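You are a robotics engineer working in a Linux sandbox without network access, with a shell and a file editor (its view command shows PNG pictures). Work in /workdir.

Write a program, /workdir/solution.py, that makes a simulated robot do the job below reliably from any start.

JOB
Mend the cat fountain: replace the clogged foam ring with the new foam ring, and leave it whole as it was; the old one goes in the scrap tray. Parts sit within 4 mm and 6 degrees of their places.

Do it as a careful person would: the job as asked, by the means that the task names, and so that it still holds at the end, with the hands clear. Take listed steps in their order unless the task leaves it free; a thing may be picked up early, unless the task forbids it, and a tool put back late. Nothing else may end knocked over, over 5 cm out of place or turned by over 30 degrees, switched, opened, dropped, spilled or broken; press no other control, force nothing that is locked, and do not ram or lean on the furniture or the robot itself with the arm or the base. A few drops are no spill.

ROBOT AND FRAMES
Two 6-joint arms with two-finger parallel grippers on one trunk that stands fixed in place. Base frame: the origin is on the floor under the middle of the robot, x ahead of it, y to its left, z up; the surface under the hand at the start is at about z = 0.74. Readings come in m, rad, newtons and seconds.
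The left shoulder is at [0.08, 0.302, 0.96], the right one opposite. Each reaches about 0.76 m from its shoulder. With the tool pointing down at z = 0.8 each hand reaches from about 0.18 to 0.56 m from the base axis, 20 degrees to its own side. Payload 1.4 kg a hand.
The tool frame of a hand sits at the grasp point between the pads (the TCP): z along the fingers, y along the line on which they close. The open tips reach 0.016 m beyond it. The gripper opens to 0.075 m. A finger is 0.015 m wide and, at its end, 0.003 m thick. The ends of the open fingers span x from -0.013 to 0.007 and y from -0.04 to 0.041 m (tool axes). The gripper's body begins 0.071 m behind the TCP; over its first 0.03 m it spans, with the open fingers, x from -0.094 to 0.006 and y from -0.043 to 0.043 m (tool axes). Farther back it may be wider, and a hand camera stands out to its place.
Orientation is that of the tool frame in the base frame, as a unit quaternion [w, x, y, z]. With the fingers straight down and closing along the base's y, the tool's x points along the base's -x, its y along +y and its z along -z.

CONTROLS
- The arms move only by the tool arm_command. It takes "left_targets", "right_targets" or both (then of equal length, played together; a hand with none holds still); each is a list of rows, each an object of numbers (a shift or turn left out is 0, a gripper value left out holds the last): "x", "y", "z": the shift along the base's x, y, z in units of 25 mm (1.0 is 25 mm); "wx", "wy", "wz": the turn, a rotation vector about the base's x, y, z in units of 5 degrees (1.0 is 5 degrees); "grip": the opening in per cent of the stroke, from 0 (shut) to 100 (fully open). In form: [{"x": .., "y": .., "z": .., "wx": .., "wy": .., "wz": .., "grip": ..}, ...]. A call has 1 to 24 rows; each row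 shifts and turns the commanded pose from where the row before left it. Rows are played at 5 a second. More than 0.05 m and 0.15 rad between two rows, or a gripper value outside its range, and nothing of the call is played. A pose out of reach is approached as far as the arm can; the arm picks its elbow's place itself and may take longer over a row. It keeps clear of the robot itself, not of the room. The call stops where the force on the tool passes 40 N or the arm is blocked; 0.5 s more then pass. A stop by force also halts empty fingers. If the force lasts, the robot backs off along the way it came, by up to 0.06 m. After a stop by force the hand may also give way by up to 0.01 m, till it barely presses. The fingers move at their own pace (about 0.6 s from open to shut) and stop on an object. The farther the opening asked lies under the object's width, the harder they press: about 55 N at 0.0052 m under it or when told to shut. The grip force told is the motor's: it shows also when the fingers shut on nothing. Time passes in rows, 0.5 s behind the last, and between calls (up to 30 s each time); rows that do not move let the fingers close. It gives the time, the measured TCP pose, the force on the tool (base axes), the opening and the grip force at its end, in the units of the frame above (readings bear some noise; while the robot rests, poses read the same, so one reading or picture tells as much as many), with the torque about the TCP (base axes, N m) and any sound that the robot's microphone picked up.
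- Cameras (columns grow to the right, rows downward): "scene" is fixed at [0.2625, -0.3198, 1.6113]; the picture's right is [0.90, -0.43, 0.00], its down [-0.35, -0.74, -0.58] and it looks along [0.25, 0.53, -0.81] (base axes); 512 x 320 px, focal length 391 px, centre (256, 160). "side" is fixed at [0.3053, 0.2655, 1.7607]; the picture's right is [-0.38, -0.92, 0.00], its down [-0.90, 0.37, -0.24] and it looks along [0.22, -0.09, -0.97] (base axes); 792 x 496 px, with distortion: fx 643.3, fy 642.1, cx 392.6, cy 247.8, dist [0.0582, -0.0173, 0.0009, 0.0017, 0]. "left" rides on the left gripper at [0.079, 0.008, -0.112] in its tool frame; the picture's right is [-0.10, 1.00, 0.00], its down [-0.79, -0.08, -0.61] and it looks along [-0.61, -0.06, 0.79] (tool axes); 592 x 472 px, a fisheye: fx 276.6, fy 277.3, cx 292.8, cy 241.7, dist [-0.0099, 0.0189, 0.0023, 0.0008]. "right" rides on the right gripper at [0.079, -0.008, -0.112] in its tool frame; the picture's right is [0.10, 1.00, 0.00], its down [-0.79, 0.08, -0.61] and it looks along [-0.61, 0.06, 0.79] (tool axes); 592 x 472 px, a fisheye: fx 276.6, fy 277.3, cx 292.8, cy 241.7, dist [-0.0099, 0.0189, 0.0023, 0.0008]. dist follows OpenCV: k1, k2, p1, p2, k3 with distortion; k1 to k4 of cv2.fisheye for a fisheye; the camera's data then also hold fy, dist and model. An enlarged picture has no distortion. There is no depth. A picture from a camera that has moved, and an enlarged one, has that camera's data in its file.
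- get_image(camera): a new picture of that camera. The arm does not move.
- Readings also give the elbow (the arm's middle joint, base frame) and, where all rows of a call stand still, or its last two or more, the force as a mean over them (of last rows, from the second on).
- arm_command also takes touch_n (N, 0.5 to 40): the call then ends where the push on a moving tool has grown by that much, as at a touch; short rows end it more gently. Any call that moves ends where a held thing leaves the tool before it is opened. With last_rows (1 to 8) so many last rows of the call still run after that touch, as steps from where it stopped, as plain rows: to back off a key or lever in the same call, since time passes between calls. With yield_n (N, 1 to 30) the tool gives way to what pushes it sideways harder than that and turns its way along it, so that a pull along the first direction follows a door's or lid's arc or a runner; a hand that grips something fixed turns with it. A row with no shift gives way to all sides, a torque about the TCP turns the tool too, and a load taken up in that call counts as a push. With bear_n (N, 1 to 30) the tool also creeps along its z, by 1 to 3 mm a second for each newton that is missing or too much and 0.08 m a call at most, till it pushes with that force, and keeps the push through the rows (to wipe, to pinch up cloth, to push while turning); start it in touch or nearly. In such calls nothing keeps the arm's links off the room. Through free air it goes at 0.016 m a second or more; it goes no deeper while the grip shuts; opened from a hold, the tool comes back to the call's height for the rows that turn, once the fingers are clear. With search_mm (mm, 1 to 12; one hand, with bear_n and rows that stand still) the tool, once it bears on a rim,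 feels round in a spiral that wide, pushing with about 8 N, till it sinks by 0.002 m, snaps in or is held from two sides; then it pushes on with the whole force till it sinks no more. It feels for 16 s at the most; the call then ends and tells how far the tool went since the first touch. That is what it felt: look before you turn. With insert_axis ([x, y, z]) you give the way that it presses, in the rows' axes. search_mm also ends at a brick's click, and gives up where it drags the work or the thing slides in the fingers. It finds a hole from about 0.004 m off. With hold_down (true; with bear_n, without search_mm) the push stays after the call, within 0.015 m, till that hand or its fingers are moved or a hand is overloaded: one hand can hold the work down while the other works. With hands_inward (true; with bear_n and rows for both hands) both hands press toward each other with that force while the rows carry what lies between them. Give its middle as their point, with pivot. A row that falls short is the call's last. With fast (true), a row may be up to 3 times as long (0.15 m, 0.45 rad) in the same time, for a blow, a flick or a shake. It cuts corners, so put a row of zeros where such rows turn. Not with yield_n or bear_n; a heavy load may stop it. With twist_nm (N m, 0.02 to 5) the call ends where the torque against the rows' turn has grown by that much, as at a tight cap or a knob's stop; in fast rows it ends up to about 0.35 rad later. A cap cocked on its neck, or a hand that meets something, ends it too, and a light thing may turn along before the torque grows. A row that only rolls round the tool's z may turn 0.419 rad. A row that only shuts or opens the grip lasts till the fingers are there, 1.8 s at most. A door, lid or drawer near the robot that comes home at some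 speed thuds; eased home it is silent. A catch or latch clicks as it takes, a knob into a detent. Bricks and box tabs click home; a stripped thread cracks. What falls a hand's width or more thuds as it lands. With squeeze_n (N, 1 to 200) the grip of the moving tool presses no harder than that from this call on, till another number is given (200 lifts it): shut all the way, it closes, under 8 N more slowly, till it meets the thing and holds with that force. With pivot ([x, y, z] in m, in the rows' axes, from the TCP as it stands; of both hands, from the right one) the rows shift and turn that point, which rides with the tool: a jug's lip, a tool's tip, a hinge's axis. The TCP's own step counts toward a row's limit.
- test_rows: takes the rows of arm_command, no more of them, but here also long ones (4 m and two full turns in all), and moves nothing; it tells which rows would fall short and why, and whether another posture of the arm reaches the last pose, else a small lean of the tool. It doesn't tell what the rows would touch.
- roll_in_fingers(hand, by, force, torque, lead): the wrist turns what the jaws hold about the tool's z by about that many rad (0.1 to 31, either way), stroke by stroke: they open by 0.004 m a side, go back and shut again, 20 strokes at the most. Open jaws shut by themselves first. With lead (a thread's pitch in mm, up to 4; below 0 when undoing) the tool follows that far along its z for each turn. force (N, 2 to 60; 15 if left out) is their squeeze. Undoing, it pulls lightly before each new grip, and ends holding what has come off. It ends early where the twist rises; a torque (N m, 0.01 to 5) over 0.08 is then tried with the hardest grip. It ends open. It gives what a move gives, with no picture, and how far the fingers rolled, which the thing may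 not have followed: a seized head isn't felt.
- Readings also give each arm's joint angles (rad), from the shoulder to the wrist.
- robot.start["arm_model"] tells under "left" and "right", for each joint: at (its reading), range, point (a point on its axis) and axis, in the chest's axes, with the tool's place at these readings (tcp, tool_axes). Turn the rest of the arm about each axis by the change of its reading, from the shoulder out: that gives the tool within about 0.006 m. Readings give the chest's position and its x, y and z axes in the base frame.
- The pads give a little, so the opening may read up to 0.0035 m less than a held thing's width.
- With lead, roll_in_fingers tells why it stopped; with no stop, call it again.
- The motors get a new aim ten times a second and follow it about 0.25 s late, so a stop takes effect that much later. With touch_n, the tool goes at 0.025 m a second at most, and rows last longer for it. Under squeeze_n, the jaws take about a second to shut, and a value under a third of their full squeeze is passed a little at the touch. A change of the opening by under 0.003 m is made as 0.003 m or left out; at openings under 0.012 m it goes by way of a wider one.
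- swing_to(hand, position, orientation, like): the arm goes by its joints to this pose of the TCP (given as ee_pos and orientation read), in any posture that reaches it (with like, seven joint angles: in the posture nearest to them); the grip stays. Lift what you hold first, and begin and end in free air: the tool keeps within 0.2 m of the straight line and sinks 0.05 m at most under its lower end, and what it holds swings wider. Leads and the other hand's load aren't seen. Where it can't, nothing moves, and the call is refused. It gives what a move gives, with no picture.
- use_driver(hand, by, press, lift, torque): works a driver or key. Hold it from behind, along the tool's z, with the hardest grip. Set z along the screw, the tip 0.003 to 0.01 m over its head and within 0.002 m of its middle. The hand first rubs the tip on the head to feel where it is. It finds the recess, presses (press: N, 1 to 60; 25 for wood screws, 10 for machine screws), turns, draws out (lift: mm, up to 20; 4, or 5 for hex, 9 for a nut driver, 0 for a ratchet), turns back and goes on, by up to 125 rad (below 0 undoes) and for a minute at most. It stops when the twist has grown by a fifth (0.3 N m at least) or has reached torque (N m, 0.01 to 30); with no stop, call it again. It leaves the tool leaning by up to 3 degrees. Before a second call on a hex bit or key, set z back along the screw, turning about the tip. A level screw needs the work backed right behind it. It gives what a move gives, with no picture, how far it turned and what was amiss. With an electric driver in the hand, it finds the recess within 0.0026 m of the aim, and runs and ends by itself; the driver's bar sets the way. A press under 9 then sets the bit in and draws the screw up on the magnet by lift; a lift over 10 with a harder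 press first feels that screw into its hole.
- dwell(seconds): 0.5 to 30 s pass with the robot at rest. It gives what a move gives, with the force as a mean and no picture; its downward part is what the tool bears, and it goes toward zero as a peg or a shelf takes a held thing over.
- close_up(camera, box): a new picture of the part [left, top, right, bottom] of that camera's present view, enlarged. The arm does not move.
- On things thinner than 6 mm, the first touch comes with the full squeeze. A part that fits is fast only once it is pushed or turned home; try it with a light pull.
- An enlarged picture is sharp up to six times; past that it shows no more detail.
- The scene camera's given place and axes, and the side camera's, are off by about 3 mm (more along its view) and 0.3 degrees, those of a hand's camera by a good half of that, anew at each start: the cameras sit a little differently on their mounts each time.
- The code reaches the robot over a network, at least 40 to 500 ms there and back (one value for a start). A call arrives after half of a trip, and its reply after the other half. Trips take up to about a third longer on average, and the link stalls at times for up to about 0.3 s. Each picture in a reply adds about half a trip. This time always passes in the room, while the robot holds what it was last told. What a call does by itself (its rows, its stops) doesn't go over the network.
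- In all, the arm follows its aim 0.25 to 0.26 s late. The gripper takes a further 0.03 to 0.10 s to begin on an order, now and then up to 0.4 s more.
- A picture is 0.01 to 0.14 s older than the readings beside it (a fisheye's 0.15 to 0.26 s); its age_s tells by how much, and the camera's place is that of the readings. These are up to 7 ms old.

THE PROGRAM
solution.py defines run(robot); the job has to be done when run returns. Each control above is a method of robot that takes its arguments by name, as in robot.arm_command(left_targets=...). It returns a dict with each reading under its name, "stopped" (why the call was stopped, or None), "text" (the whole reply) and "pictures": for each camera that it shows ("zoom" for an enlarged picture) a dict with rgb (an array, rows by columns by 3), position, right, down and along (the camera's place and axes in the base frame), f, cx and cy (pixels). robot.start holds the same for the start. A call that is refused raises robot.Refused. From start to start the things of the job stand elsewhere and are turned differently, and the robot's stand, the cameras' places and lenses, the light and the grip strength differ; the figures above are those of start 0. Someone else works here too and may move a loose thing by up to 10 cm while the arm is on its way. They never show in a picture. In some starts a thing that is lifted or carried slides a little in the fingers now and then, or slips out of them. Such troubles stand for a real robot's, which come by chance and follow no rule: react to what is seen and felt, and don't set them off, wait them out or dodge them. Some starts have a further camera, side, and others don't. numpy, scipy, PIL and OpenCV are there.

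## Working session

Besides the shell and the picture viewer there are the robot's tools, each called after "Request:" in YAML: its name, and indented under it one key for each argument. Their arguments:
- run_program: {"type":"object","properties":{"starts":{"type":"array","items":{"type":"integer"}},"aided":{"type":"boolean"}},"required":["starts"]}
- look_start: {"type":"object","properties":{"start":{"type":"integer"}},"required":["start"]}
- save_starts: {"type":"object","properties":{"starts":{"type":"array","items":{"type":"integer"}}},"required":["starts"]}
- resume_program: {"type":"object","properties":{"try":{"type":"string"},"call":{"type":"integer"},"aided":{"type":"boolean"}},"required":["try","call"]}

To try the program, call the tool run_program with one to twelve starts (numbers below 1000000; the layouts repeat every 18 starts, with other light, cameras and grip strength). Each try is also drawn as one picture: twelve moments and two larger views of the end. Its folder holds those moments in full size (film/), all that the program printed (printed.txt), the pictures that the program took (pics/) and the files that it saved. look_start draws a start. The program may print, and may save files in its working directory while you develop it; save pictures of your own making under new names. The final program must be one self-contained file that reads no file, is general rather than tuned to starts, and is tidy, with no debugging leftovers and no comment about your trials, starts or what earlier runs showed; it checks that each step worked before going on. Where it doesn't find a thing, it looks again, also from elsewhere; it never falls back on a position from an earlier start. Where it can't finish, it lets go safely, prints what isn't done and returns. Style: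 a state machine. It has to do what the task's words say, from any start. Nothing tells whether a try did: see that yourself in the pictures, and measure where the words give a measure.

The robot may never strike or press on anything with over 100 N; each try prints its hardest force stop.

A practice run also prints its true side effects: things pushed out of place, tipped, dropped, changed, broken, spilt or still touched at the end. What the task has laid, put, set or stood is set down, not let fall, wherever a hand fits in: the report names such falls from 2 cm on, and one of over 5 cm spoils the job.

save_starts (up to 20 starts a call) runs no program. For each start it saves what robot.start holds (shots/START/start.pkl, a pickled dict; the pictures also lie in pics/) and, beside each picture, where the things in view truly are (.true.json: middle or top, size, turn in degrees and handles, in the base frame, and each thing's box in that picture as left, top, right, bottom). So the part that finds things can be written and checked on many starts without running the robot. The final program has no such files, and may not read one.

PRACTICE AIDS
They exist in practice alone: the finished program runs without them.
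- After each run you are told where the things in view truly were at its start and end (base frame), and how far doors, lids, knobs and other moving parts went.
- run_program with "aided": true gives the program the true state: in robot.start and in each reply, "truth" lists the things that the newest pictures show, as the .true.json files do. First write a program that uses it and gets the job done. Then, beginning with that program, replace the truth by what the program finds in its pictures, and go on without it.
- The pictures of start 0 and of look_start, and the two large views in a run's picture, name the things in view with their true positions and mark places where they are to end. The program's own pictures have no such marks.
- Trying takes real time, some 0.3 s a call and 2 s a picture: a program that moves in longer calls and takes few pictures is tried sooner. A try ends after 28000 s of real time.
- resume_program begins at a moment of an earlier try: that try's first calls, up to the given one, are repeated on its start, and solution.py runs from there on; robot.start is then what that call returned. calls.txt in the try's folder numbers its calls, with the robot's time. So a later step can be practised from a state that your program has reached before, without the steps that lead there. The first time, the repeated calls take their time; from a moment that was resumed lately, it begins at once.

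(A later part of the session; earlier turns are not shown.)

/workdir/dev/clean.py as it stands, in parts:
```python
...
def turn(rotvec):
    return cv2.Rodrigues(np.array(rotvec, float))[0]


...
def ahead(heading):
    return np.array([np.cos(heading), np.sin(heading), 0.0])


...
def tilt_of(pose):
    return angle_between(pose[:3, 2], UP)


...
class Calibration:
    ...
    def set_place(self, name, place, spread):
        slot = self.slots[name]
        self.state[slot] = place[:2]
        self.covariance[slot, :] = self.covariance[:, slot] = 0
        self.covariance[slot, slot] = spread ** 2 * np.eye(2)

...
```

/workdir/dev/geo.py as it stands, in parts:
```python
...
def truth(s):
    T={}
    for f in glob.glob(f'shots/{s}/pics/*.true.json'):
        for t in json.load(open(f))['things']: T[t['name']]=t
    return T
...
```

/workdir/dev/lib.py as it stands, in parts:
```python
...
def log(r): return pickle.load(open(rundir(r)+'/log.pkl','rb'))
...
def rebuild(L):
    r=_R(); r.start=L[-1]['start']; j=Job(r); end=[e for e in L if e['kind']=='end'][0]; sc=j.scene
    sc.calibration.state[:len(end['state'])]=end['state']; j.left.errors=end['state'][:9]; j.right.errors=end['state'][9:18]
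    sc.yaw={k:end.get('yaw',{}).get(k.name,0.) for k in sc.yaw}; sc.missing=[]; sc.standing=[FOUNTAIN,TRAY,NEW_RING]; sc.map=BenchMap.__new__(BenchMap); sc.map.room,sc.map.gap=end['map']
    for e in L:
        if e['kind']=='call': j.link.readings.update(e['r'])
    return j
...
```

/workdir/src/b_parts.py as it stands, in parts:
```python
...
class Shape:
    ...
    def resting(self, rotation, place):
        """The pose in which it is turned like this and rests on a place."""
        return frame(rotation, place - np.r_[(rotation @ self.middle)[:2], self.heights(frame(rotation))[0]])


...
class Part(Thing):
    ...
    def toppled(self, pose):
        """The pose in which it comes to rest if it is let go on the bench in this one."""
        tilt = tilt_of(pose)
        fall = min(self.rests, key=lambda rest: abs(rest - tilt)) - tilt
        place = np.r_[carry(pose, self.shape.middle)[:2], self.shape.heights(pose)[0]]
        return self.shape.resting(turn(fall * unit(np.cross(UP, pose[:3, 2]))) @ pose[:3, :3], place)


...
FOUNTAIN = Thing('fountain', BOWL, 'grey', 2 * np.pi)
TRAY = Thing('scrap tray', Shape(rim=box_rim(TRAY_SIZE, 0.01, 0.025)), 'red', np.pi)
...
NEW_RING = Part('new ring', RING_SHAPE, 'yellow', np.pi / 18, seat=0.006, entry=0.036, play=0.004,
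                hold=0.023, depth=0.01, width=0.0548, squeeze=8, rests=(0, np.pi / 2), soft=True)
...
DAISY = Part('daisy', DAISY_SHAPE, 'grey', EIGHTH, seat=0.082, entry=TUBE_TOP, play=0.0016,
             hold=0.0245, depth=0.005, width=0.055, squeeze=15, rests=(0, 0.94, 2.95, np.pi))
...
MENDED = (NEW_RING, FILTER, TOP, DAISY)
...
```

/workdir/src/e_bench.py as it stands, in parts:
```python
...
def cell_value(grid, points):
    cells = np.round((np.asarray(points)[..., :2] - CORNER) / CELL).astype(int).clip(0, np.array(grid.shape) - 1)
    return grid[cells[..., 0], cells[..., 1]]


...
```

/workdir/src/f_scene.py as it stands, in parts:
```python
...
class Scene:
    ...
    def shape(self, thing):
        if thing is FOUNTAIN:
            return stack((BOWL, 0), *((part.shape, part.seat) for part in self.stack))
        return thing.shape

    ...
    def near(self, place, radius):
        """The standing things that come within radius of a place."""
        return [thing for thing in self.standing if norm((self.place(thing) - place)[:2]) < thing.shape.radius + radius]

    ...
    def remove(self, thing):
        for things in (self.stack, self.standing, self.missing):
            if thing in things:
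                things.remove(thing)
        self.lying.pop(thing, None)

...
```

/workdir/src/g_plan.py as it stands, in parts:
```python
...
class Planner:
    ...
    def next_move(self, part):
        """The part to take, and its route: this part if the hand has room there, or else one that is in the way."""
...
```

```bash
cd /workdir && cat src/c_view.py; cat dev/t14.py dev/plan_all.py dev/drop.py dev/probe.py
```

```text
# ---------------------------------------------------------------- pictures and edge fitting

class View:
    """A picture, its lens and the camera's pose in the base frame."""

    def __init__(self, picture):
        self.lens = {k: v for k, v in picture.items() if k != 'rgb'}
        self.rgb = np.ascontiguousarray(picture['rgb'])
        u, _, vt = np.linalg.svd(np.array([picture[k] for k in ('right', 'down', 'along')], float).T)
        self.pose = frame(u @ vt, picture['position'])
        self.height, self.width = self.rgb.shape[:2]
        self.lab = cv2.GaussianBlur(cv2.cvtColor(self.rgb.astype(np.float32) / 255, cv2.COLOR_RGB2Lab), (0, 0), 1.0)
        self.gx = cv2.Sobel(self.lab, cv2.CV_32F, 1, 0, scale=1 / 8)
        self.gy = cv2.Sobel(self.lab, cv2.CV_32F, 0, 1, scale=1 / 8)
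        self.screens, self.edge_maps, self.mask = [], [], np.ones(self.rgb.shape[:2], np.float32)

    @property
    def eye(self):
        return self.pose[:3, 3]

    @property
    def unscreened(self):
        view = copy(self)
        view.screens = []
        return view

    def reduced(self, scale):
        """The same view in a smaller picture."""
        lens = {k: v * scale if k in ('f', 'fy', 'cx', 'cy') else v for k, v in self.lens.items()}
        view = View(dict(lens, rgb=cv2.resize(self.rgb, None, fx=scale, fy=scale, interpolation=cv2.INTER_AREA)))
        view.pose, view.screens = self.pose, self.screens
        return view.only(cv2.resize(self.mask, (view.width, view.height), interpolation=cv2.INTER_AREA))

    def only(self, mask):
        """The same view without the edges that lie outside a mask."""
        view = copy(self)
        view.gx, view.gy, view.mask, view.edge_maps = self.gx * mask[..., None], self.gy * mask[..., None], mask, []
        return view

    def project(self, points):
        return project(self.lens, self.pose, points)

    def inside(self, pixels, margin=4):
        return np.all((pixels > margin) & (pixels < np.array([self.width, self.height]) - 1 - margin), axis=-1)

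    def sees(self, points):
        """Which points lie in the picture, with no known thing in front of them."""
        seen = self.inside(self.project(points))
        for screen in self.screens:
            seen &= ~screen(points, self.eye)
        return seen

    def edge_strength(self, pixels, normals, offsets):
        """The colour step along each normal, at each offset from each pixel."""
        tangents = np.c_[normals[:, 1], -normals[:, 0]]
        across = along = 0
        for k in (-2, 0, 2):
            at = pixels[:, None] + offsets[None, :, None] * normals[:, None] + k * tangents[:, None]
            gx, gy = sample(self.gx, at), sample(self.gy, at)
            across = across + gx * normals[:, 0, None, None] + gy * normals[:, 1, None, None]
            along = along + gx * tangents[:, 0, None, None] + gy * tangents[:, 1, None, None]
        return np.maximum(lengths(across) - lengths(along), 0) / 3

    def nearest_edges(self, pixels, normals, width):
        """For each pixel the offset to the likeliest edge within width, and its clarity (0 to 1)."""
        offsets = np.arange(-width - 1, width + 1.01, 0.5)
        s = self.edge_strength(pixels, normals, offsets)
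        middle = s[:, 1:-1]
        clarity = ((middle > s[:, :-2]) & (middle >= s[:, 2:])) * middle / (middle + 1.0)
        j = (clarity * np.exp(-0.5 * (offsets[1:-1] / (0.7 * width)) ** 2)).argmax(1)
        i = np.arange(len(j))
        bend = np.minimum(s[i, j] - 2 * s[i, j + 1] + s[i, j + 2], -1e-6)
        return offsets[j + 1] + np.clip(0.25 * (s[i, j] - s[i, j + 2]) / bend, -0.25, 0.25), clarity[i, j]

    def oriented_edges(self):
        """Half-size maps of edge clarity, one for each of twelve directions; copies of the view share them."""
        if not self.edge_maps:
            steps = [lengths(self.gx * np.cos(a) + self.gy * np.sin(a))
                     for a in np.arange(12, dtype=np.float32) * np.float32(np.pi / 12)]
            for across, along in zip(steps, steps[6:] + steps[:6]):
                step = np.maximum(across - 1.5 * along, 0)
                self.edge_maps.append(cv2.dilate(step / (step + 1), np.ones((3, 3)))[::2, ::2])
        return self.edge_maps


def project(lens, pose, points):
    """Pixel indices (column, row) of base-frame points."""
    p = (np.atleast_2d(points) - pose[:3, 3]) @ pose[:3, :3]
    if lens.get('model') == 'fisheye':
        r = np.hypot(p[:, 0], p[:, 1])
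        theta = np.arctan2(r, p[:, 2])
        gain = theta * np.polyval(np.r_[np.asarray(lens['dist'])[::-1], 1], theta ** 2) / np.maximum(r, 1e-12)
        x, y = p[:, 0] * gain, p[:, 1] * gain
    else:
        depth = np.maximum(p[:, 2], 1e-4)
        x, y = p[:, 0] / depth, p[:, 1] / depth
        if 'dist' in lens:
            k1, k2, p1, p2, k3 = lens['dist']
            r2 = np.minimum(x * x + y * y, 1.5)
            gain = 1 + r2 * (k1 + r2 * (k2 + r2 * k3))
            x, y = x * gain + 2 * p1 * x * y + p2 * (r2 + 2 * x * x), y * gain + p1 * (r2 + 2 * y * y) + 2 * p2 * x * y
    return np.c_[lens['cx'] - 0.5 + lens['f'] * x, lens['cy'] - 0.5 + lens.get('fy', lens['f']) * y]


def sample(image, pixels):
    pixels = np.clip(pixels, -9, 9999).astype(np.float32)
    return cv2.remap(image, pixels[..., 0], pixels[..., 1], cv2.INTER_LINEAR, borderMode=cv2.BORDER_CONSTANT)


def behind_solids(solids, points, eye, skin=3e-4):
    """Which points are hidden from the eye by hollow cylinders that stand on the z axis."""
    ray = eye - points
    rise = np.where(abs(ray[:, 2]) < 1e-9, 1e-9, ray[:, 2])
    nearest = -(points[:, :2] * ray[:, :2]).sum(1) / ((ray[:, :2] ** 2).sum(1) + 1e-12)
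    hidden = np.zeros(len(points), bool)
    for inner, outer, foot, top in solids:
        a, b = (foot + skin - points[:, 2]) / rise, (top - skin - points[:, 2]) / rise
        first, last = np.maximum(np.minimum(a, b), 0), np.minimum(np.maximum(a, b), 1)
        r0, r1, least = (lengths(points[:, :2] + t[:, None] * ray[:, :2])
                         for t in (first, last, np.clip(nearest, first, last)))
        hidden |= (last > first) & (least < outer - skin) & (np.maximum(r0, r1) > inner + skin)
    return hidden


def shape_screen(shape, pose, skin=-0.001):
    """A test for what a shape hides."""
    back = inverse(pose)
    return lambda points, eye: behind_solids(shape.solids, carry(back, points), carry(back, eye), skin)


def gripper_screen(tool, opening):
    """A test for what the fingers and the gripper's body hide."""
    half, back = opening / 2, inverse(tool)
    hulls = [np.array([[1, 0, 0, 0.008], [0, 0, 1, 0.018], [-1, 0, 0.72, 0.019], [0, -side, 0, 0.001 - half],
                       [0, side, 0.33, half + 0.0105], [0, 0, -1, 0.08]]) for side in (1, -1)]
    hulls.append(np.array([[1, 0, 0, 0.01], [-1, 0, 0, 0.1], [0, 1, 0, 0.06], [0, -1, 0, 0.06],
                           [0, 0, 1, -0.052], [0, 0, -1, 0.25]]))

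    def hides(points, eye):
        points = carry(back, points)
        ray = carry(back, eye) - points
        hidden = np.zeros(len(points), bool)
        for hull in hulls:
            slope = ray @ hull[:, :3].T
            t = (hull[:, 3] - points @ hull[:, :3].T) / np.where(abs(slope) < 1e-12, 1e-12, slope)
            hidden |= np.where(slope < 0, t, 0).max(1).clip(0) < np.where(slope >= 0, t, 1).min(1).clip(None, 1)
        return hidden
    return hides


def outline(view, shape, pose, spacing=5):
    """The shape's visible edge points: their places, their pixels and their normals in the picture."""
    eye = carry(inverse(pose), view.eye)
    step = spacing * norm(eye) / view.lens['f']
    points, tangents = [], []
    for radius, height in shape.circles:
        points.append(circle(radius, height, int(np.clip(2 * np.pi * radius / step, 20, 400))))
        tangents.append(np.cross(UP, points[-1]) / radius)
    for radius, foot, top in shape.walls:
        if norm(eye[:2]) > 1.1 * radius:
            count = max(2, int((top - foot) / step))
            z = foot + (top - foot) * (np.arange(count) + 0.5) / count
            for a in bearing(eye) + np.array([1, -1]) * np.arccos(radius / norm(eye[:2])):
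                points.append(np.c_[0 * z + radius * np.cos(a), 0 * z + radius * np.sin(a), z])
                tangents.append(np.tile(UP, (count, 1)))
    if shape.rim:
        rim, outward = (a[::max(1, round(step / RIM_STEP))] for a in (shape.rim.points, shape.rim.outward))
        facing = ((eye - rim) * outward).sum(1) > 0
        for height, in_sight in ((shape.rim.top, eye[2] > shape.rim.top), (shape.rim.foot, eye[2] < shape.rim.foot)):
            points.append(rim[facing | in_sight] + height * UP)
            tangents.append(np.cross(UP, outward[facing | in_sight]))
    points, tangents = np.vstack(points), np.vstack(tangents) @ pose[:3, :3].T
    seen = ~behind_solids(shape.solids, points, eye)
    points = carry(pose, points)
    seen &= view.sees(points)
    return (points[seen],) + pixel_normals(view, points[seen], tangents[seen])


def pixel_normals(view, points, tangents):
    pixels = view.project(points)
    along = unit(view.project(points + 1e-4 * tangents) - pixels)
    return pixels, np.c_[-along[:, 1], along[:, 0]]


def shares(pixels):
    """How much each outline point counts: edges that fall together in the picture count once."""
    return 1 / cKDTree(pixels).query_ball_point(pixels, 2.5, return_length=True)


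def robust_step(view, points, pixels, normals, motions, width, prior, pull):
    """The mix of the motions that best lays the points on edges; also each point's match, and the mix's weight."""
    offset, clarity = view.nearest_edges(pixels, normals, width)
    slope = np.stack([((view.project(points + 1e-5 * m) - pixels) * normals).sum(1) / 1e-5 for m in motions], 1)
    step = np.zeros(len(motions))
    for scale in (width / 2, width / 3, width / 4, width / 4):
        weight = 0.5 * (clarity / (1 + ((offset - slope @ step) / scale) ** 2)) ** 2
        information = slope.T @ (weight[:, None] * slope)
        step = np.linalg.solve(information + prior, slope.T @ (weight * offset) + prior @ pull)
    return step, clarity * np.exp(-0.5 * (offset - slope @ step) ** 2), information


@dataclass
class Fit:
    pose: np.ndarray
    score: float = 0.0
    points: float = 0.0
    information: np.ndarray = None


def refine(view, shape, pose, expected, slack, widths=(6, 4, 3, 2, 2)):
    """Slide and tilt a pose onto the picture's edges; slack is how far (m, m, m, rad) it may be from expected."""
    prior = np.diag(np.r_[slack, slack[3], 0.3] ** -2.0)
    for width in widths:
        points, pixels, normals = outline(view, shape, pose)
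        if len(points) < 15:
            return Fit(pose)
        centre = pose[:3, 3]
        axes = np.vstack([unit(expected[:3, :2].T), pose[:3, 2] * bool(shape.rim)])
        motions = [*np.eye(3), *(np.cross(axis, points - centre) for axis in axes)]
        pull = np.r_[expected[:3, 3] - centre, axes[:2] @ np.cross(pose[:3, 2], expected[:3, 2]), 0]
        step, match, information = robust_step(view, points, pixels, normals, motions, width, prior, pull)
        pose = shifted(about(centre, turn(step[3:] @ axes)) @ pose, step[:3])
    share = shares(pixels)
    return Fit(pose, np.average(match, weights=share), share.sum(), information[:5, :5])


def candidates(view, shape, pose, reach, scales):
    """Fits near a pose, by sliding the shape's outline over the picture by up to reach (m); the best first."""
    ray = carry(pose, shape.middle) - view.eye
    span = int(np.clip(reach * view.lens['f'] / norm(ray) / 2, 2, 90))
    maps = [np.pad(m, span + 1) for m in view.oriented_edges()]
    found = []
    for scale in scales:
        trial = shifted(pose, (scale - 1) * ray)
        _, pixels, normals = outline(view, shape, trial)
        if len(pixels) < 15:
            continue
        votes = np.zeros((2 * span + 1, 2 * span + 1), np.float32)
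        directions = np.round(np.arctan2(normals[:, 1], normals[:, 0]) / np.pi * 12).astype(int) % 12
        share = shares(pixels)
        for (x, y), direction, weight in zip(np.round(pixels / 2).astype(int) + 1, directions, share.tolist()):
            votes += weight * maps[direction][y:y + 2 * span + 1, x:x + 2 * span + 1]
        centre = view.eye + scale * ray
        slope = (view.project(centre + 1e-5 * np.cross(np.eye(3), scale * ray)) - view.project(centre)).T / 1e-5
        peaks = sorted(zip(*np.nonzero(votes == cv2.dilate(votes, np.ones((5, 5))))), key=lambda p: -votes[p])
        for y, x in peaks[:2]:
            swing = turn(np.linalg.pinv(slope, 1e-3) @ (2 * np.array([x - span, y - span])))
            found.append(Fit(about(view.eye, swing) @ trial, votes[y, x] / share.sum(), share.sum()))
    return sorted(found, key=lambda fit: -fit.score)


def locate(view, shape, expected, reach, slack):
    """The best fit of a shape within reach of where it is expected."""
    spread = min(2.5 * slack[2] / norm(expected[:3, 3] - view.eye), 0.09)
    scales = 1 + np.arange(-int(spread / 0.022), int(spread / 0.022) + 1) * 0.022
    starts = [expected] + [fit.pose for fit in candidates(view, shape, expected, reach, scales)[:5]]
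    if shape is DAISY.shape:
        starts = [start @ frame(turn(k * EIGHTH / 4 * UP)) for start in starts[:4] for k in (0, -1, 1, 2)]
    return max((refine(view, shape, start, expected, slack) for start in starts), key=lambda fit: fit.score)


def hunt(view, shape, guesses, reach, depth):
    """The best fits of a shape that is turned as one of the guesses, within reach aside and depth along the view."""
    distance = norm(guesses[0][:3, 3] - view.eye)
    coarse = view.reduced(min(40 * distance / (shape.radius * view.lens['f']), 1))
    scales = 1 + 0.05 * np.arange(-round(depth / distance / 0.05), round(depth / distance / 0.05) + 1)
    slack = np.array([0.01, 0.01, 0.008, 0.2])
    fits = [fit for guess in guesses for fit in candidates(coarse, shape, guess, reach, scales)[:2]]
    fits = [refine(coarse, shape, fit.pose, fit.pose, slack, (3, 2, 2)) for fit in weightiest(fits, 60)]
    return weightiest([locate(view, shape, fit.pose, 0.004, slack / 2) for fit in weightiest(fits, 8)], 8)


def confirmed(views, shape, pose):
    """The fit of a shape near a pose, scored in all the views together; one that is mostly hidden proves little."""
    fits = [locate(view, shape, pose, 0.008, np.array([0.006, 0.006, 0.005, 0.08])) for view in views]
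    whole = sum(shares(outline(view.unscreened, shape, pose)[1]).sum() for view in views)
    points = max(sum(fit.points for fit in fits), 0.6 * whole, 150)
    return Fit(weightiest(fits, 1)[0].pose, sum(fit.score * fit.points for fit in fits) / points, points)


def weightiest(fits, count):
    """The fits that explain most: a high score on many points."""
    return sorted(fits, key=lambda fit: -(fit.score - 0.15) * np.sqrt(fit.points))[:count]


def finger_offset(view, tool):
    """How far, in tool axes, the hand camera sits from its given place, from the open fingers' outline."""
    edges = [np.linspace(a, b, 5, endpoint=False) * [1, side, 1]
             for line in FINGER_OUTLINE for a, b in zip(line[:-1], line[1:]) for side in (1, -1)]
    points = carry(tool, np.vstack(edges))
    tangents = np.vstack([np.tile(unit(e[1] - e[0]), (len(e), 1)) for e in edges]) @ tool[:3, :3].T
    best = (0.0, np.zeros(3))
    for start in np.vstack([np.zeros(3), 0.003 * np.eye(3), -0.003 * np.eye(3)]):
        shift = start
        for width in (8, 5, 3, 2, 2):
            pixels, normals = pixel_normals(view, points + shift, tangents)
            step, match, _ = robust_step(view, points + shift, pixels, normals, np.eye(3), width,
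                                         np.eye(3) / 0.003 ** 2, -shift)
            shift = shift + step
        best = max(best, (match.mean(), -shift @ tool[:3, :3]), key=lambda b: b[0])
    return best


exec(open('/workdir/dev/lib.py').read())
# a toppled daisy anywhere: what does the planner do?
import time,collections
from multiprocessing import Pool
def one(r):
    L=log(r); j=rebuild(L); sc=j.scene; pl=j.planner; rng=np.random.default_rng(1); C=collections.Counter(); worst=0
    from geo import truth
    sc.calibration.set_place(NEW_RING,np.array(truth(int(r.split(':')[1])%18)['new foam ring']['centre']),.01)
    home=pl.next_move(DAISY)[1].goal[:3,3]; sc.stack=list(MENDED[:3]); sc.standing=[FOUNTAIN,TRAY]
    for k in range(16):
        while True:
            p=home+rng.uniform(.03,.1)*ahead(rng.uniform(0,7))
            if not sc.near(p,.03) and cell_value(sc.map.room,p)>.02: break
        sc.remove(DAISY); pl.bad_spots=[]; sc.lying={DAISY:DAISY.shape.resting(turn((.94,np.pi)[k%4==0]*ahead(rng.uniform(0,7))),p)}; s=''
        for step in range(5):
            t=time.time()
            try: part,rt=pl.next_move(DAISY)
            except Trouble: s+='X'; break
            finally: worst=max(worst,time.time()-t)
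            s+='r' if rt.rough else 'F' if rt.base else 'p'
            if rt.base: break
            rest=DAISY.toppled(rt.goal); sc.remove(DAISY)
            if tilt_of(rest)<.1: sc.calibration.set_place(DAISY,rest[:3,3],.01); sc.standing.append(DAISY)
            else: sc.lying[DAISY]=rest
        C[s]+=1
    return r,home[:2].round(2),dict(C),round(worst,1)
with Pool(2) as p:
    for o in p.map(one,sys.argv[1:] or ['18:0','18:1','19:2','22:3','19:4','19:5','19:6','19:7','22:8','22:9','20:10','22:11','22:12','22:13','22:14','22:15','25:16','25:17']): print(*o)
exec(open('/workdir/dev/lib.py').read())
import time
from geo import truth
from multiprocessing import Pool
def one(r):
    L=log(r); j=rebuild(L); sc=j.scene; T=truth(int(r.split(':')[1])); P=j.planner; t=time.time()
    sc.calibration.set_place(NEW_RING,np.array(T['new foam ring']['centre']),.01)
    lf=T.get('leaflet'); rs=[]
    def tell(rt,part):
        tool=rt.goal@rt.grasp; arm=rt.arm; q=arm.solve(inverse(arm.correction(arm.joints))@tool,np.array([-arm.heading_to(tool[:3,3]),.5,1.5,.7,1.57,0]))[0]
        s='%s%.0f'%(arm.side[0],np.degrees(lean_of(rt.grasp)))
        if rt.base is TRAY: s+='T(e%.2f)'%q[2]
        if rt.base is None:
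            s+='(%.2f,%.2f)'%tuple(rt.goal[:2,3])
            if lf:
                b=carry(inverse(upright(lf['centre'],np.radians(lf['yaw']))),carry(tool,HAND_BALLS[:,:3])); g=(lengths((abs(b)-np.array(lf['size'])/2).clip(0))-HAND_BALLS[:,3]).min()
                if g<.05: s+='L%.0f'%(1e3*g)
        rs.append(s)
    try:
        for part in (DAISY,TOP,FILTER,OLD_RING):
            rt=P.route(part,part is not OLD_RING,P.grasps(part)); sc.remove(part); tell(rt,part)
            if rt.base is None: sc.calibration.set_place(part,rt.goal[:3,3],.01); sc.yaw[part]=yaw_of(rt.goal); sc.standing.append(part)
        for part in (*MENDED,*[OLD_RING]*(OLD_RING in sc.standing)):
          while True:
            rt=P.route(part,False,P.grasps(part)); sc.remove(part); tell(rt,part)
            if rt.base: break
            sc.calibration.set_place(part,rt.goal[:3,3],.01); sc.standing.append(part)
          if part in MENDED: sc.stack.append(part)
    except Trouble as e: rs.append(str(e))
    return r,*rs,'%.0fs'%(time.time()-t)
R=sys.argv[1:] or ['18:0','18:1','19:2','22:3','19:4','19:5','19:6','19:7','22:8','22:9','20:10','22:11','22:12','22:13','22:14','22:15']
with Pool(2) as p:
    for o in p.map(one,R): print(*o)
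# ---- fault injection (development only): lets go of the held part on its way
MISHAPS=30
DROPS={'daisy':1,'top':1,'filter':1,'clogged ring':1,'new ring':1}
_rng=np.random.default_rng(int(time.time()*1e3)%2**31); _travel=Job.travel
def _dropping(self,arm,goal):
    hold=self.scene.hold
    if hold and DROPS.get(hold.part.name,0)>0 and not self.scene.missing and abs(askew(self.route.grasp))<.01 and (_rng.random()<.5 or self.route.base):
        DROPS[hold.part.name]-=1; self.busy=arm
        poses=[arm.read_pose,*map(arm.to_read,self.planner.path(arm.pose,goal))]
        rows=[r for a,b in zip(poses,poses[1:]) for r in rows_between(a,b,.03)]
        k=int(_rng.integers(1,min(len(rows),22)+1)); P=poses[0]
        for s,w in rows[:k]: P=shifted(P,s)
        rows=[dict(zip(('x','y','z','wx','wy','wz'),map(float,np.r_[s/.025,np.degrees(w)/5]))) for s,w in (rows+[(np.zeros(3),np.zeros(3))])[:k+2]]
        rows[k-1]['grip']=float(min(100,(arm.opening+.012)/.075*100))
        self.link.call('arm_command',**{arm.side+'_targets':rows}); arm.grip(0)
        _note('DROP #%d'%_N[0],hold.part.name,(P[:3,3]-self.scene.place(FOUNTAIN)).round(3))
        raise Trouble('injected drop')
    _travel(self,arm,goal)
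Job.travel=_dropping
# ---- probe (development only)
import pickle, time, traceback
np.set_printoptions(precision=4,suppress=True,linewidth=200)
LOG=[]; _J=[]; _N=[0]
def _note(*a):
    line=' '.join(str(x) for x in a); LOG.append(dict(kind='note',text=line,n=_N[0])); return line
_call=Link.call
def _logged(self,name,**kw):
    try: r=_call(self,name,**kw)
    except Exception as e:
        print(_note('REFUSED',name,repr(e)[:200])); raise
    _N[0]+=1
    e=dict(kind='call',n=_N[0],name=name,args=kw,r={k:v for k,v in r.items() if k!='pictures'})
    if _J: e['pose']={a.side:a.pose for a in (_J[0].left,_J[0].right)}
    pics=r.get('pictures') or {}
    e['pics']={k:dict(p,rgb=cv2.imencode('.png',np.ascontiguousarray(p['rgb']))[1]) for k,p in pics.items()}
    LOG.append(e)
    heard=[l for l in r['text'].splitlines() if l.startswith('heard')]
    if r['stopped'] or heard: _note('  #%d'%_N[0],r['stopped'] or '',*heard)
    return r
Link.call=_logged
_locate=locate
def locate(view,shape,expected,reach,slack):
    fit=_locate(view,shape,expected,reach,slack)
    LOG.append(dict(kind='fit',n=_N[0],lens=view.lens,cam=view.pose,shape=dict(radius=shape.radius,circles=shape.circles,walls=shape.walls,solids=shape.solids),expected=expected,reach=reach,slack=slack,pose=fit.pose,score=fit.score,points=fit.points,px=outline(view,shape,fit.pose)[1] if fit.points else np.zeros((0,2))))
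    return fit
_hunt=hunt
def hunt(view,shape,guesses,reach,depth):
    global locate
    keep=locate; locate=_locate
    try: fits=_hunt(view,shape,guesses,reach,depth)
    finally: locate=keep
    fit=fits[0] if fits else Fit(guesses[0])
    LOG.append(dict(kind='fit',hunt=(guesses,depth),n=_N[0],lens=view.lens,cam=view.pose,shape=dict(radius=shape.radius),expected=guesses[0],reach=reach,pose=fit.pose,score=fit.score,points=fit.points,px=outline(view,shape,fit.pose)[1] if fit.points else np.zeros((0,2))))
    _note('  hunt #%d %.2f n%d at'%(_N[0],fit.score,fit.points),carry(fit.pose,shape.middle).round(3),'tilt %.0f'%np.degrees(tilt_of(fit.pose)),[round(float(f.score),2) for f in fits[1:4]])
    return fits
_found=Scene.found_at
def _found_at(self,part,pose):
    _found(self,part,pose); _note('  FOUND #%d'%_N[0],part.name,carry(pose,part.shape.middle).round(3),'tilt %.0f'%np.degrees(tilt_of(pose)),'lying' if part in self.lying else 'stack' if part in self.stack else '', 'conf',[round(float(x),2) for x in sorted(_C)[::-1][:5]]); _C.clear()
Scene.found_at=_found_at
_confirmed=confirmed; _C=[]
def confirmed(views,shape,pose):
    global locate
    keep=locate; locate=_locate
    try: fit=_confirmed(views,shape,pose)
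    finally: locate=keep
    _C.append(fit.score); return fit
def _wrap_state(name):
    f=getattr(Job,name)
    def g(self):
        sc=self.scene; part=sc.hold.part if sc.hold else self.next_part()
        t=time.process_time(); n=_N[0]; _note('STATE',name,getattr(part,'name',''))
        try: return f(self)
        except Trouble as e:
            t_=_note('#%d'%_N[0],name,getattr(part,'name',''),'TROUBLE',str(e).replace('stopped in row','')[:60])
            if len(self.troubles)<8 and "inject" not in t_ and name!="recover": print(t_)
            raise
        finally:
            r=self.route
            _note('%s %s #%d-%d t%.0f cpu%.1f'%(name,getattr(part,'name',''),n,_N[0],self.link.readings['clock'],time.process_time()-t),
                  '%s l%.0f %s'%(r.arm.side,np.degrees(lean_of(r.grasp)),r.goal[:2,3]) if name=='take' and r else '')
    setattr(Job,name,g)
for _s in State:
    if _s is not State.DONE: _wrap_state(_s.value)
def run(robot):
    try:
        job=Job(robot); _J.append(job); job.run()
    except Exception: print(traceback.format_exc()[-900:])
    finally:
        if _J:
            sc=job.scene; LOG.append(dict(kind='end',n=_N[0],state=sc.calibration.state,map=None if not sc.map else (sc.map.room,sc.map.gap),yaw={k.name:v for k,v in sc.yaw.items()}))
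        LOG.append(dict(kind='start',n=0,start={k:v for k,v in robot.start.items()}))
        pickle.dump(LOG,open('log.pkl','wb'))
```

```bash
cd /workdir && cat dev/lib.py dev/edit.py
```

```text
import sys,pickle,glob
sys.path.insert(0,'/workdir/dev')
exec(open('/workdir/dev/clean.py').read())
np.set_printoptions(precision=4,suppress=True,linewidth=200)
def grid(ims,n=3,out='/workdir/pics/a.png',k=1):
    h=max(i.shape[0] for i in ims); w=max(i.shape[1] for i in ims)
    ims=[cv2.copyMakeBorder(i,0,h-i.shape[0],0,w-i.shape[1],0) for i in ims]
    while len(ims)%n: ims.append(0*ims[0])
    im=np.vstack([np.hstack(ims[i:i+n]) for i in range(0,len(ims),n)])
    cv2.imwrite(out,cv2.resize(im,None,fx=k,fy=k,interpolation=cv2.INTER_AREA))
def rundir(r):
    r=str(r); return glob.glob(f'/workdir/runs/{int(r.split(":")[0]):03d}_start{r.split(":")[1] if ":" in r else "*"}')[0]
def log(r): return pickle.load(open(rundir(r)+'/log.pkl','rb'))
def pic(e):
    p=next(iter(e['pics'].values())); return dict(p,rgb=cv2.imdecode(p['rgb'],1))
def pics(L): return {e['n']:e for e in L if e['kind']=='call' and e['pics']}
def annotated(L,n,dots=True):
    p=pic(pics(L)[n]); im=np.ascontiguousarray(p['rgb'][:,:,::-1]); txt='#%d'%n
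    for f in L:
        if f['kind']=='fit' and f['n']>=n and np.allclose(f['lens']['position'],p['position']) and f['lens']['cx']==p['cx'] and f['n']<n+30 and (f['n']==n or 'model' in p or n<20):
            txt+=' %.2f'%f['score']
            if dots and f['score']>.2:
                for u in f['px']: cv2.circle(im,tuple(np.round(u*8).astype(int)),6,(0,0,255),-1,cv2.LINE_AA,3)
    cv2.putText(im,txt,(4,18),0,.6,(255,0,0),2); return im
def trace(L,a,b,side='left'):
    for e in L:
        if not a<=e['n']<=b: continue
        if e['kind']=='call' and f'{side}_ft_force' in e['r']:
            r=e['r']; rows=e['args'].get(f'{side}_targets',[]); d=25*np.array([[w.get(k,0) for k in 'xyz'] for w in rows]).sum(0) if rows else np.zeros(3)
            print(e['n'],'cmd',d.round(1),'at',(1e3*(e['pose'][side][:3,3]-[0,0,.74])).round(1),'F',r[f'{side}_ft_force'],'o',r[f'{side}_opening'],r[f'{side}_gripper_force'],*['grip %.0f'%w['grip'] for w in rows if 'grip' in w],r['stopped'] or '')
        if e['kind']=='fit': print(e['n'],'  fit r%.3f'%e['shape'].get('radius') or max(s[1] for s in e['shape']['solids']),round(e['score'],2),e['points'],(1e3*(e['pose'][:3,3]-[0,0,.74])).round(1),'tilt',np.degrees(e['pose'][:2,2]).round(1),'moved',(1e3*(e['pose']-e['expected'])[:3,3]).round(1))
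        if e['kind']=='note': print(e['n'],e['text'])
def pieces(v,shape,pose,spacing=3):
    out=[]
    for j,c in enumerate(shape.circles): out.append((j,outline(v,Shape((c,),(),shape.solids),pose,spacing)))
    for j,w in enumerate(shape.walls):
        try: out.append((100+j,outline(v,Shape((),(w,),shape.solids),pose,spacing)))
        except ValueError: pass
    out=[(j,o) for j,o in out if len(o[0])]
    return np.concatenate([[j]*len(o[0]) for j,o in out]),*[np.vstack([o[k] for j,o in out]) for k in range(3)]
def bundle(build,par,free,views,poses,widths=(4,3,2,2)):
    for Wd in widths:
        N=len(views); K=len(free); M=build(par); rows=[]
        for i,v in enumerate(views):
            P=poses[i]; I,W,uv,n=pieces(v,M,P); d,q=v.nearest_edges(uv,n,Wd); c=P[:3,3]
            J=np.zeros((len(W),K+5*N)); S=lambda D:((v.project(W+1e-5*D)-uv)*n).sum(1)/1e-5
            J[:,K+5*i:K+5*i+5]=np.stack([S(m) for m in (*np.eye(3),np.cross([1,0,0],W-c),np.cross([0,1,0],W-c))],1)
            rad=unit(carry(inverse(P),W)*[1,1,0])@P[:3,:3].T
            for k,name in enumerate(free):
                p2=dict(par); p2[name]+=1e-5; M2=build(p2); D=np.zeros_like(W)
                for j,(a,b) in enumerate(zip(M.circles,M2.circles)): D[I==j]=(b[0]-a[0])*rad[I==j]+(b[1]-a[1])*P[:3,2]
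                for j,(a,b) in enumerate(zip(M.walls,M2.walls)): D[I==100+j]=(b[0]-a[0])*rad[I==100+j]
                J[:,k]=S(D/1e-5)
            rows.append((J,d,q,I))
        J=np.vstack([r[0] for r in rows]); d,q,I=(np.concatenate([r[k] for r in rows]) for k in (1,2,3)); x=np.zeros(J.shape[1])
        for c in (Wd/2,Wd/3,Wd/4):
            w=q**2/(1+((d-J@x)/c)**2)**2
            x=np.linalg.solve(J.T@(w[:,None]*J)+np.diag([.003**-2]*K+([.02**-2]*3+[.1**-2]*2)*N),J.T@(w*d))
        for k,name in enumerate(free): par[name]+=x[k]
        for i in range(N):
            y=x[K+5*i:K+5*i+5]; poses[i]=shifted(about(poses[i][:3,3],turn([y[3],y[4],0]))@poses[i],y[:3])
    print({k:round(float(par[k]),4) for k in par})
    print(' '.join('%d:q%.2f/%.2f'%(j,np.mean(q[I==j]*(abs(d[I==j])<1.2)),np.median(d[I==j])) for j in np.unique(I)))
def bundle2(build,par,free,views,poses,widths=(4,3,2,2)):
    for Wd in widths:
        N=len(views); K=len(free); M=build(par); rows=[]
        for i,v in enumerate(views):
            P=poses[i]; W,uv,n=outline(v,M,P,3); d,q=v.nearest_edges(uv,n,Wd); c=P[:3,3]
            J=np.zeros((len(W),K+6*N)); S=lambda D:((v.project(W+1e-5*D)-uv)*n).sum(1)/1e-5
            J[:,K+6*i:K+6*i+6]=np.stack([S(m) for m in (*np.eye(3),*(np.cross(a,W-c) for a in np.eye(3)))],1)
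            for k,name in enumerate(free):
                p2=dict(par); p2[name]+=1e-9; J[:,k]=S((outline(v,build(p2),P,3)[0]-W)/1e-9)
            rows.append((J,d,q))
        J=np.vstack([r[0] for r in rows]); d,q=(np.concatenate([r[k] for r in rows]) for k in (1,2)); x=np.zeros(J.shape[1])
        for c in (Wd/2,Wd/3,Wd/4):
            w=q**2/(1+((d-J@x)/c)**2)**2
            x=np.linalg.solve(J.T@(w[:,None]*J)+np.diag([.002**-2]*K+([.02**-2]*3+[.1**-2]*3)*N),J.T@(w*d))
        for k,name in enumerate(free): par[name]+=x[k]
        for i in range(N):
            y=x[K+6*i:K+6*i+6]; poses[i]=shifted(about(poses[i][:3,3],turn(y[3:]))@poses[i],y[:3])
    print({k:round(float(par[k]),4) for k in par},[round(float(np.mean(r[2]*np.exp(-.5*r[1]**2))),2) for r in rows])

def views_of(L,ns):
    out=[];poses=[]
    for n in ns:
        f=[f for f in L if f['kind']=='fit' and f['n']==n][-1]; v=View(pic(pics(L)[n])); v.pose=f['cam']; out.append(v); poses.append(f['pose'].copy())
    return out,poses
def truths(L,*names):
    last={}
    for n,e in pics(L).items():
        for t in e['r'].get('truth') or []:
            if any(k in t['name'] for k in names) and 'centre' in t:
                v=(tuple(t['centre']),t['yaw'],t['tilt'])
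                if last.get(t['name'])!=v: print(n,t['name'],*v)
                last[t['name']]=v
class _R: pass
def rebuild(L):
    r=_R(); r.start=L[-1]['start']; j=Job(r); end=[e for e in L if e['kind']=='end'][0]; sc=j.scene
    sc.calibration.state[:len(end['state'])]=end['state']; j.left.errors=end['state'][:9]; j.right.errors=end['state'][9:18]
    sc.yaw={k:end.get('yaw',{}).get(k.name,0.) for k in sc.yaw}; sc.missing=[]; sc.standing=[FOUNTAIN,TRAY,NEW_RING]; sc.map=BenchMap.__new__(BenchMap); sc.map.room,sc.map.gap=end['map']
    for e in L:
        if e['kind']=='call': j.link.readings.update(e['r'])
    return j
def notes(L,a=0,b=1e9):
    for e in L:
        if e['kind']=='note' and a<=e['n']<=b and not e['text'].startswith('STATE'): print(e['text'][:150])
class Replay:
    """feeds a log's calls back in order (only valid while the program asks the same)"""
    class Refused(Exception): pass
    def __init__(s,L): s.start=L[-1]['start']; s.calls=[e for e in L if e['kind']=='call']; s.i=0
    def __getattr__(s,name):
        def f(**kw):
            while True:
                e=s.calls[s.i]; s.i+=1
                if e['name']==name and e['args'].get('camera')==kw.get('camera'): break
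            return dict(e['r'],pictures={k:dict(p,rgb=cv2.imdecode(p['rgb'],1)) for k,p in e['pics'].items()})
        return f
def story(L,a=0,b=1e9,*names,hunts=False):
    """notes without repeats, with the truth of the part at each find"""
    P=pics(L); last=''; key={'daisy':'daisy','top':'fountain top','filter':'filter','clogged':'clogged','new':'new foam'}
    for e in L:
        if e['kind']!='note' or not a<=e['n']<=b: continue
        t=e['text']; extra=''
        if t.startswith(('STATE','recover','search','fit ','park ','loosen','scrap ','press ')) or 'inject' in t or ('hunt' in t and not hunts) or t==last or ' recover ' in t and 'not found' in t: continue
        last=t
        if 'FOUND' in t or 'hunt' in t:
            k=[key[t.split()[2]]] if 'FOUND' in t else names
            extra=[(x['centre'],x['tilt']) for x in P[e['n']]['r'].get('truth') or [] if any(n in x['name'] for n in k) and 'centre' in x]
        print(t[:130],extra)
def brief(L,a=0,b=1e9,cap=2):
    """story with each kind of line at most cap times in a row of the same part"""
    import io,contextlib,re,collections
    f=io.StringIO()
    with contextlib.redirect_stdout(f): story(L,a,b)
    C=collections.Counter()
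    for l in f.getvalue().splitlines():
        if 'heard: thud' in l: continue
        k=re.sub(r'[-\d.\[\], ()]+','',l)[:50]; C[k]+=1
        if C[k]<=cap: print(re.sub(r' t\d+ cpu[\d.]+|conf \[([\d.]+)[^\]]*\]',lambda m:m[1] or '',l)[:140])
    print({k:v for k,v in C.items() if v>cap})
def sub(p,*pairs):
    p='/workdir/'+p; s=open(p).read()
    for a,b in pairs:
        assert s.count(a)==1,(p,a,s.count(a)); s=s.replace(a,b)
    open(p,'w').write(s)
def between(p,a,b,new):
    p='/workdir/'+p; s=open(p).read(); i=s.index(a); j=s.index(b,i) if b else len(s)
    open(p,'w').write(s[:i]+new+s[j:])
```

```bash
cd /workdir && cat > dev/t15.py <<'E'
exec(open('/workdir/dev/lib.py').read())
import time,cProfile,pstats
from geo import truth
r=sys.argv[1]
L=log(r); j=rebuild(L); sc=j.scene; pl=j.planner; rng=np.random.default_rng(1)
sc.calibration.set_place(NEW_RING,np.array(truth(int(r.split(':')[1])%18)['new foam ring']['centre']),.01)
t=time.time(); home=pl.next_move(DAISY)[1].goal[:3,3]; print('first',time.time()-t,flush=True); sc.stack=list(MENDED[:3]); sc.standing=[FOUNTAIN,TRAY]
pr=cProfile.Profile(); T0=time.time()
for k in range(16):
    if time.time()-T0>60: break
    while True:
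        p=home+rng.uniform(.03,.1)*ahead(rng.uniform(0,7))
        if not sc.near(p,.03) and cell_value(sc.map.room,p)>.02: break
    sc.remove(DAISY); pl.bad_spots=[]; sc.lying={DAISY:DAISY.shape.resting(turn((.94,np.pi)[k%4==0]*ahead(rng.uniform(0,7))),p)}; s=''
    for step in range(5):
        t=time.time(); pr.enable()
        try: part,rt=pl.next_move(DAISY)
        except Trouble: s+='X'; break
        finally: pr.disable(); s+='(%.1f)'%(time.time()-t)
        s+='r' if rt.rough else 'F' if rt.base else 'p'
        if rt.base: break
        rest=DAISY.toppled(rt.goal); sc.remove(DAISY)
        if tilt_of(rest)<.1: sc.calibration.set_place(DAISY,rest[:3,3],.01); sc.standing.append(DAISY)
        else: sc.lying[DAISY]=rest
    print(k,p.round(2),s,flush=True)
pstats.Stats(pr).sort_stats('cumtime').print_stats(22)
E
timeout 400 python3 -u dev/t15.py 22:3 2>&1 | cut -c1-150
```

```text
first 0.08714461326599121
0 [0.59 0.3  0.74] X(0.5)
1 [0.47 0.35 0.74] (2.0)r(3.3)p(0.5)F
2 [0.44 0.3  0.74] (0.1)F
3 [0.54 0.25 0.74] (0.3)r(0.0)F
4 [0.56 0.24 0.74] (34.3)r(34.7)p(1.5)p(0.0)F
         78729286 function calls (78728821 primitive calls) in 77.371 seconds

   Ordered by: cumulative time
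   List reduced from 218 to 22 due to restriction <22>

   ncalls  tottime  percall  cumtime  percall filename:lineno(function)
       11    0.001    0.000   77.371    7.034 <string>:1532(next_move)
        7    0.015    0.002   69.729    9.961 <string>:1483(fetching)
  947/482    0.004    0.000   61.811    0.128 {built-in method builtins.any}
      473    0.003    0.000   60.807    0.129 <string>:1499(can_be_righted)
      946    0.003    0.000   60.174    0.064 <string>:1503(<genexpr>)
    67774    0.210    0.000   43.699    0.001 <string>:1470(gets_at)
      500    0.183    0.000   43.568    0.087 <string>:1467(<genexpr>)
    53959    0.172    0.000   33.480    0.001 <string>:1407(workable)
      477    0.480    0.001   19.837    0.042 <string>:1460(cross_grasps)
    67774    1.019    0.000   18.162    0.000 <string>:1475(fits_in)
   266549    1.198    0.000   16.715    0.000 <string>:47(angle_between)
     2001    0.052    0.000   14.881    0.007 <string>:734(reaches)
    53959    3.190    0.000   13.818    0.000 <string>:1377(clearance)
     2785    0.845    0.000   13.133    0.005 <string>:708(solve)
   212590    0.157    0.000   12.953    0.000 <string>:117(tilt_of)
    67774    0.172    0.000   11.996    0.000 {built-in method builtins.all}
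   789018    5.777    0.000   11.832    0.000 <string>:1480(<genexpr>)
       14    0.000    0.000    7.293    0.521 <string>:1516(route)
```

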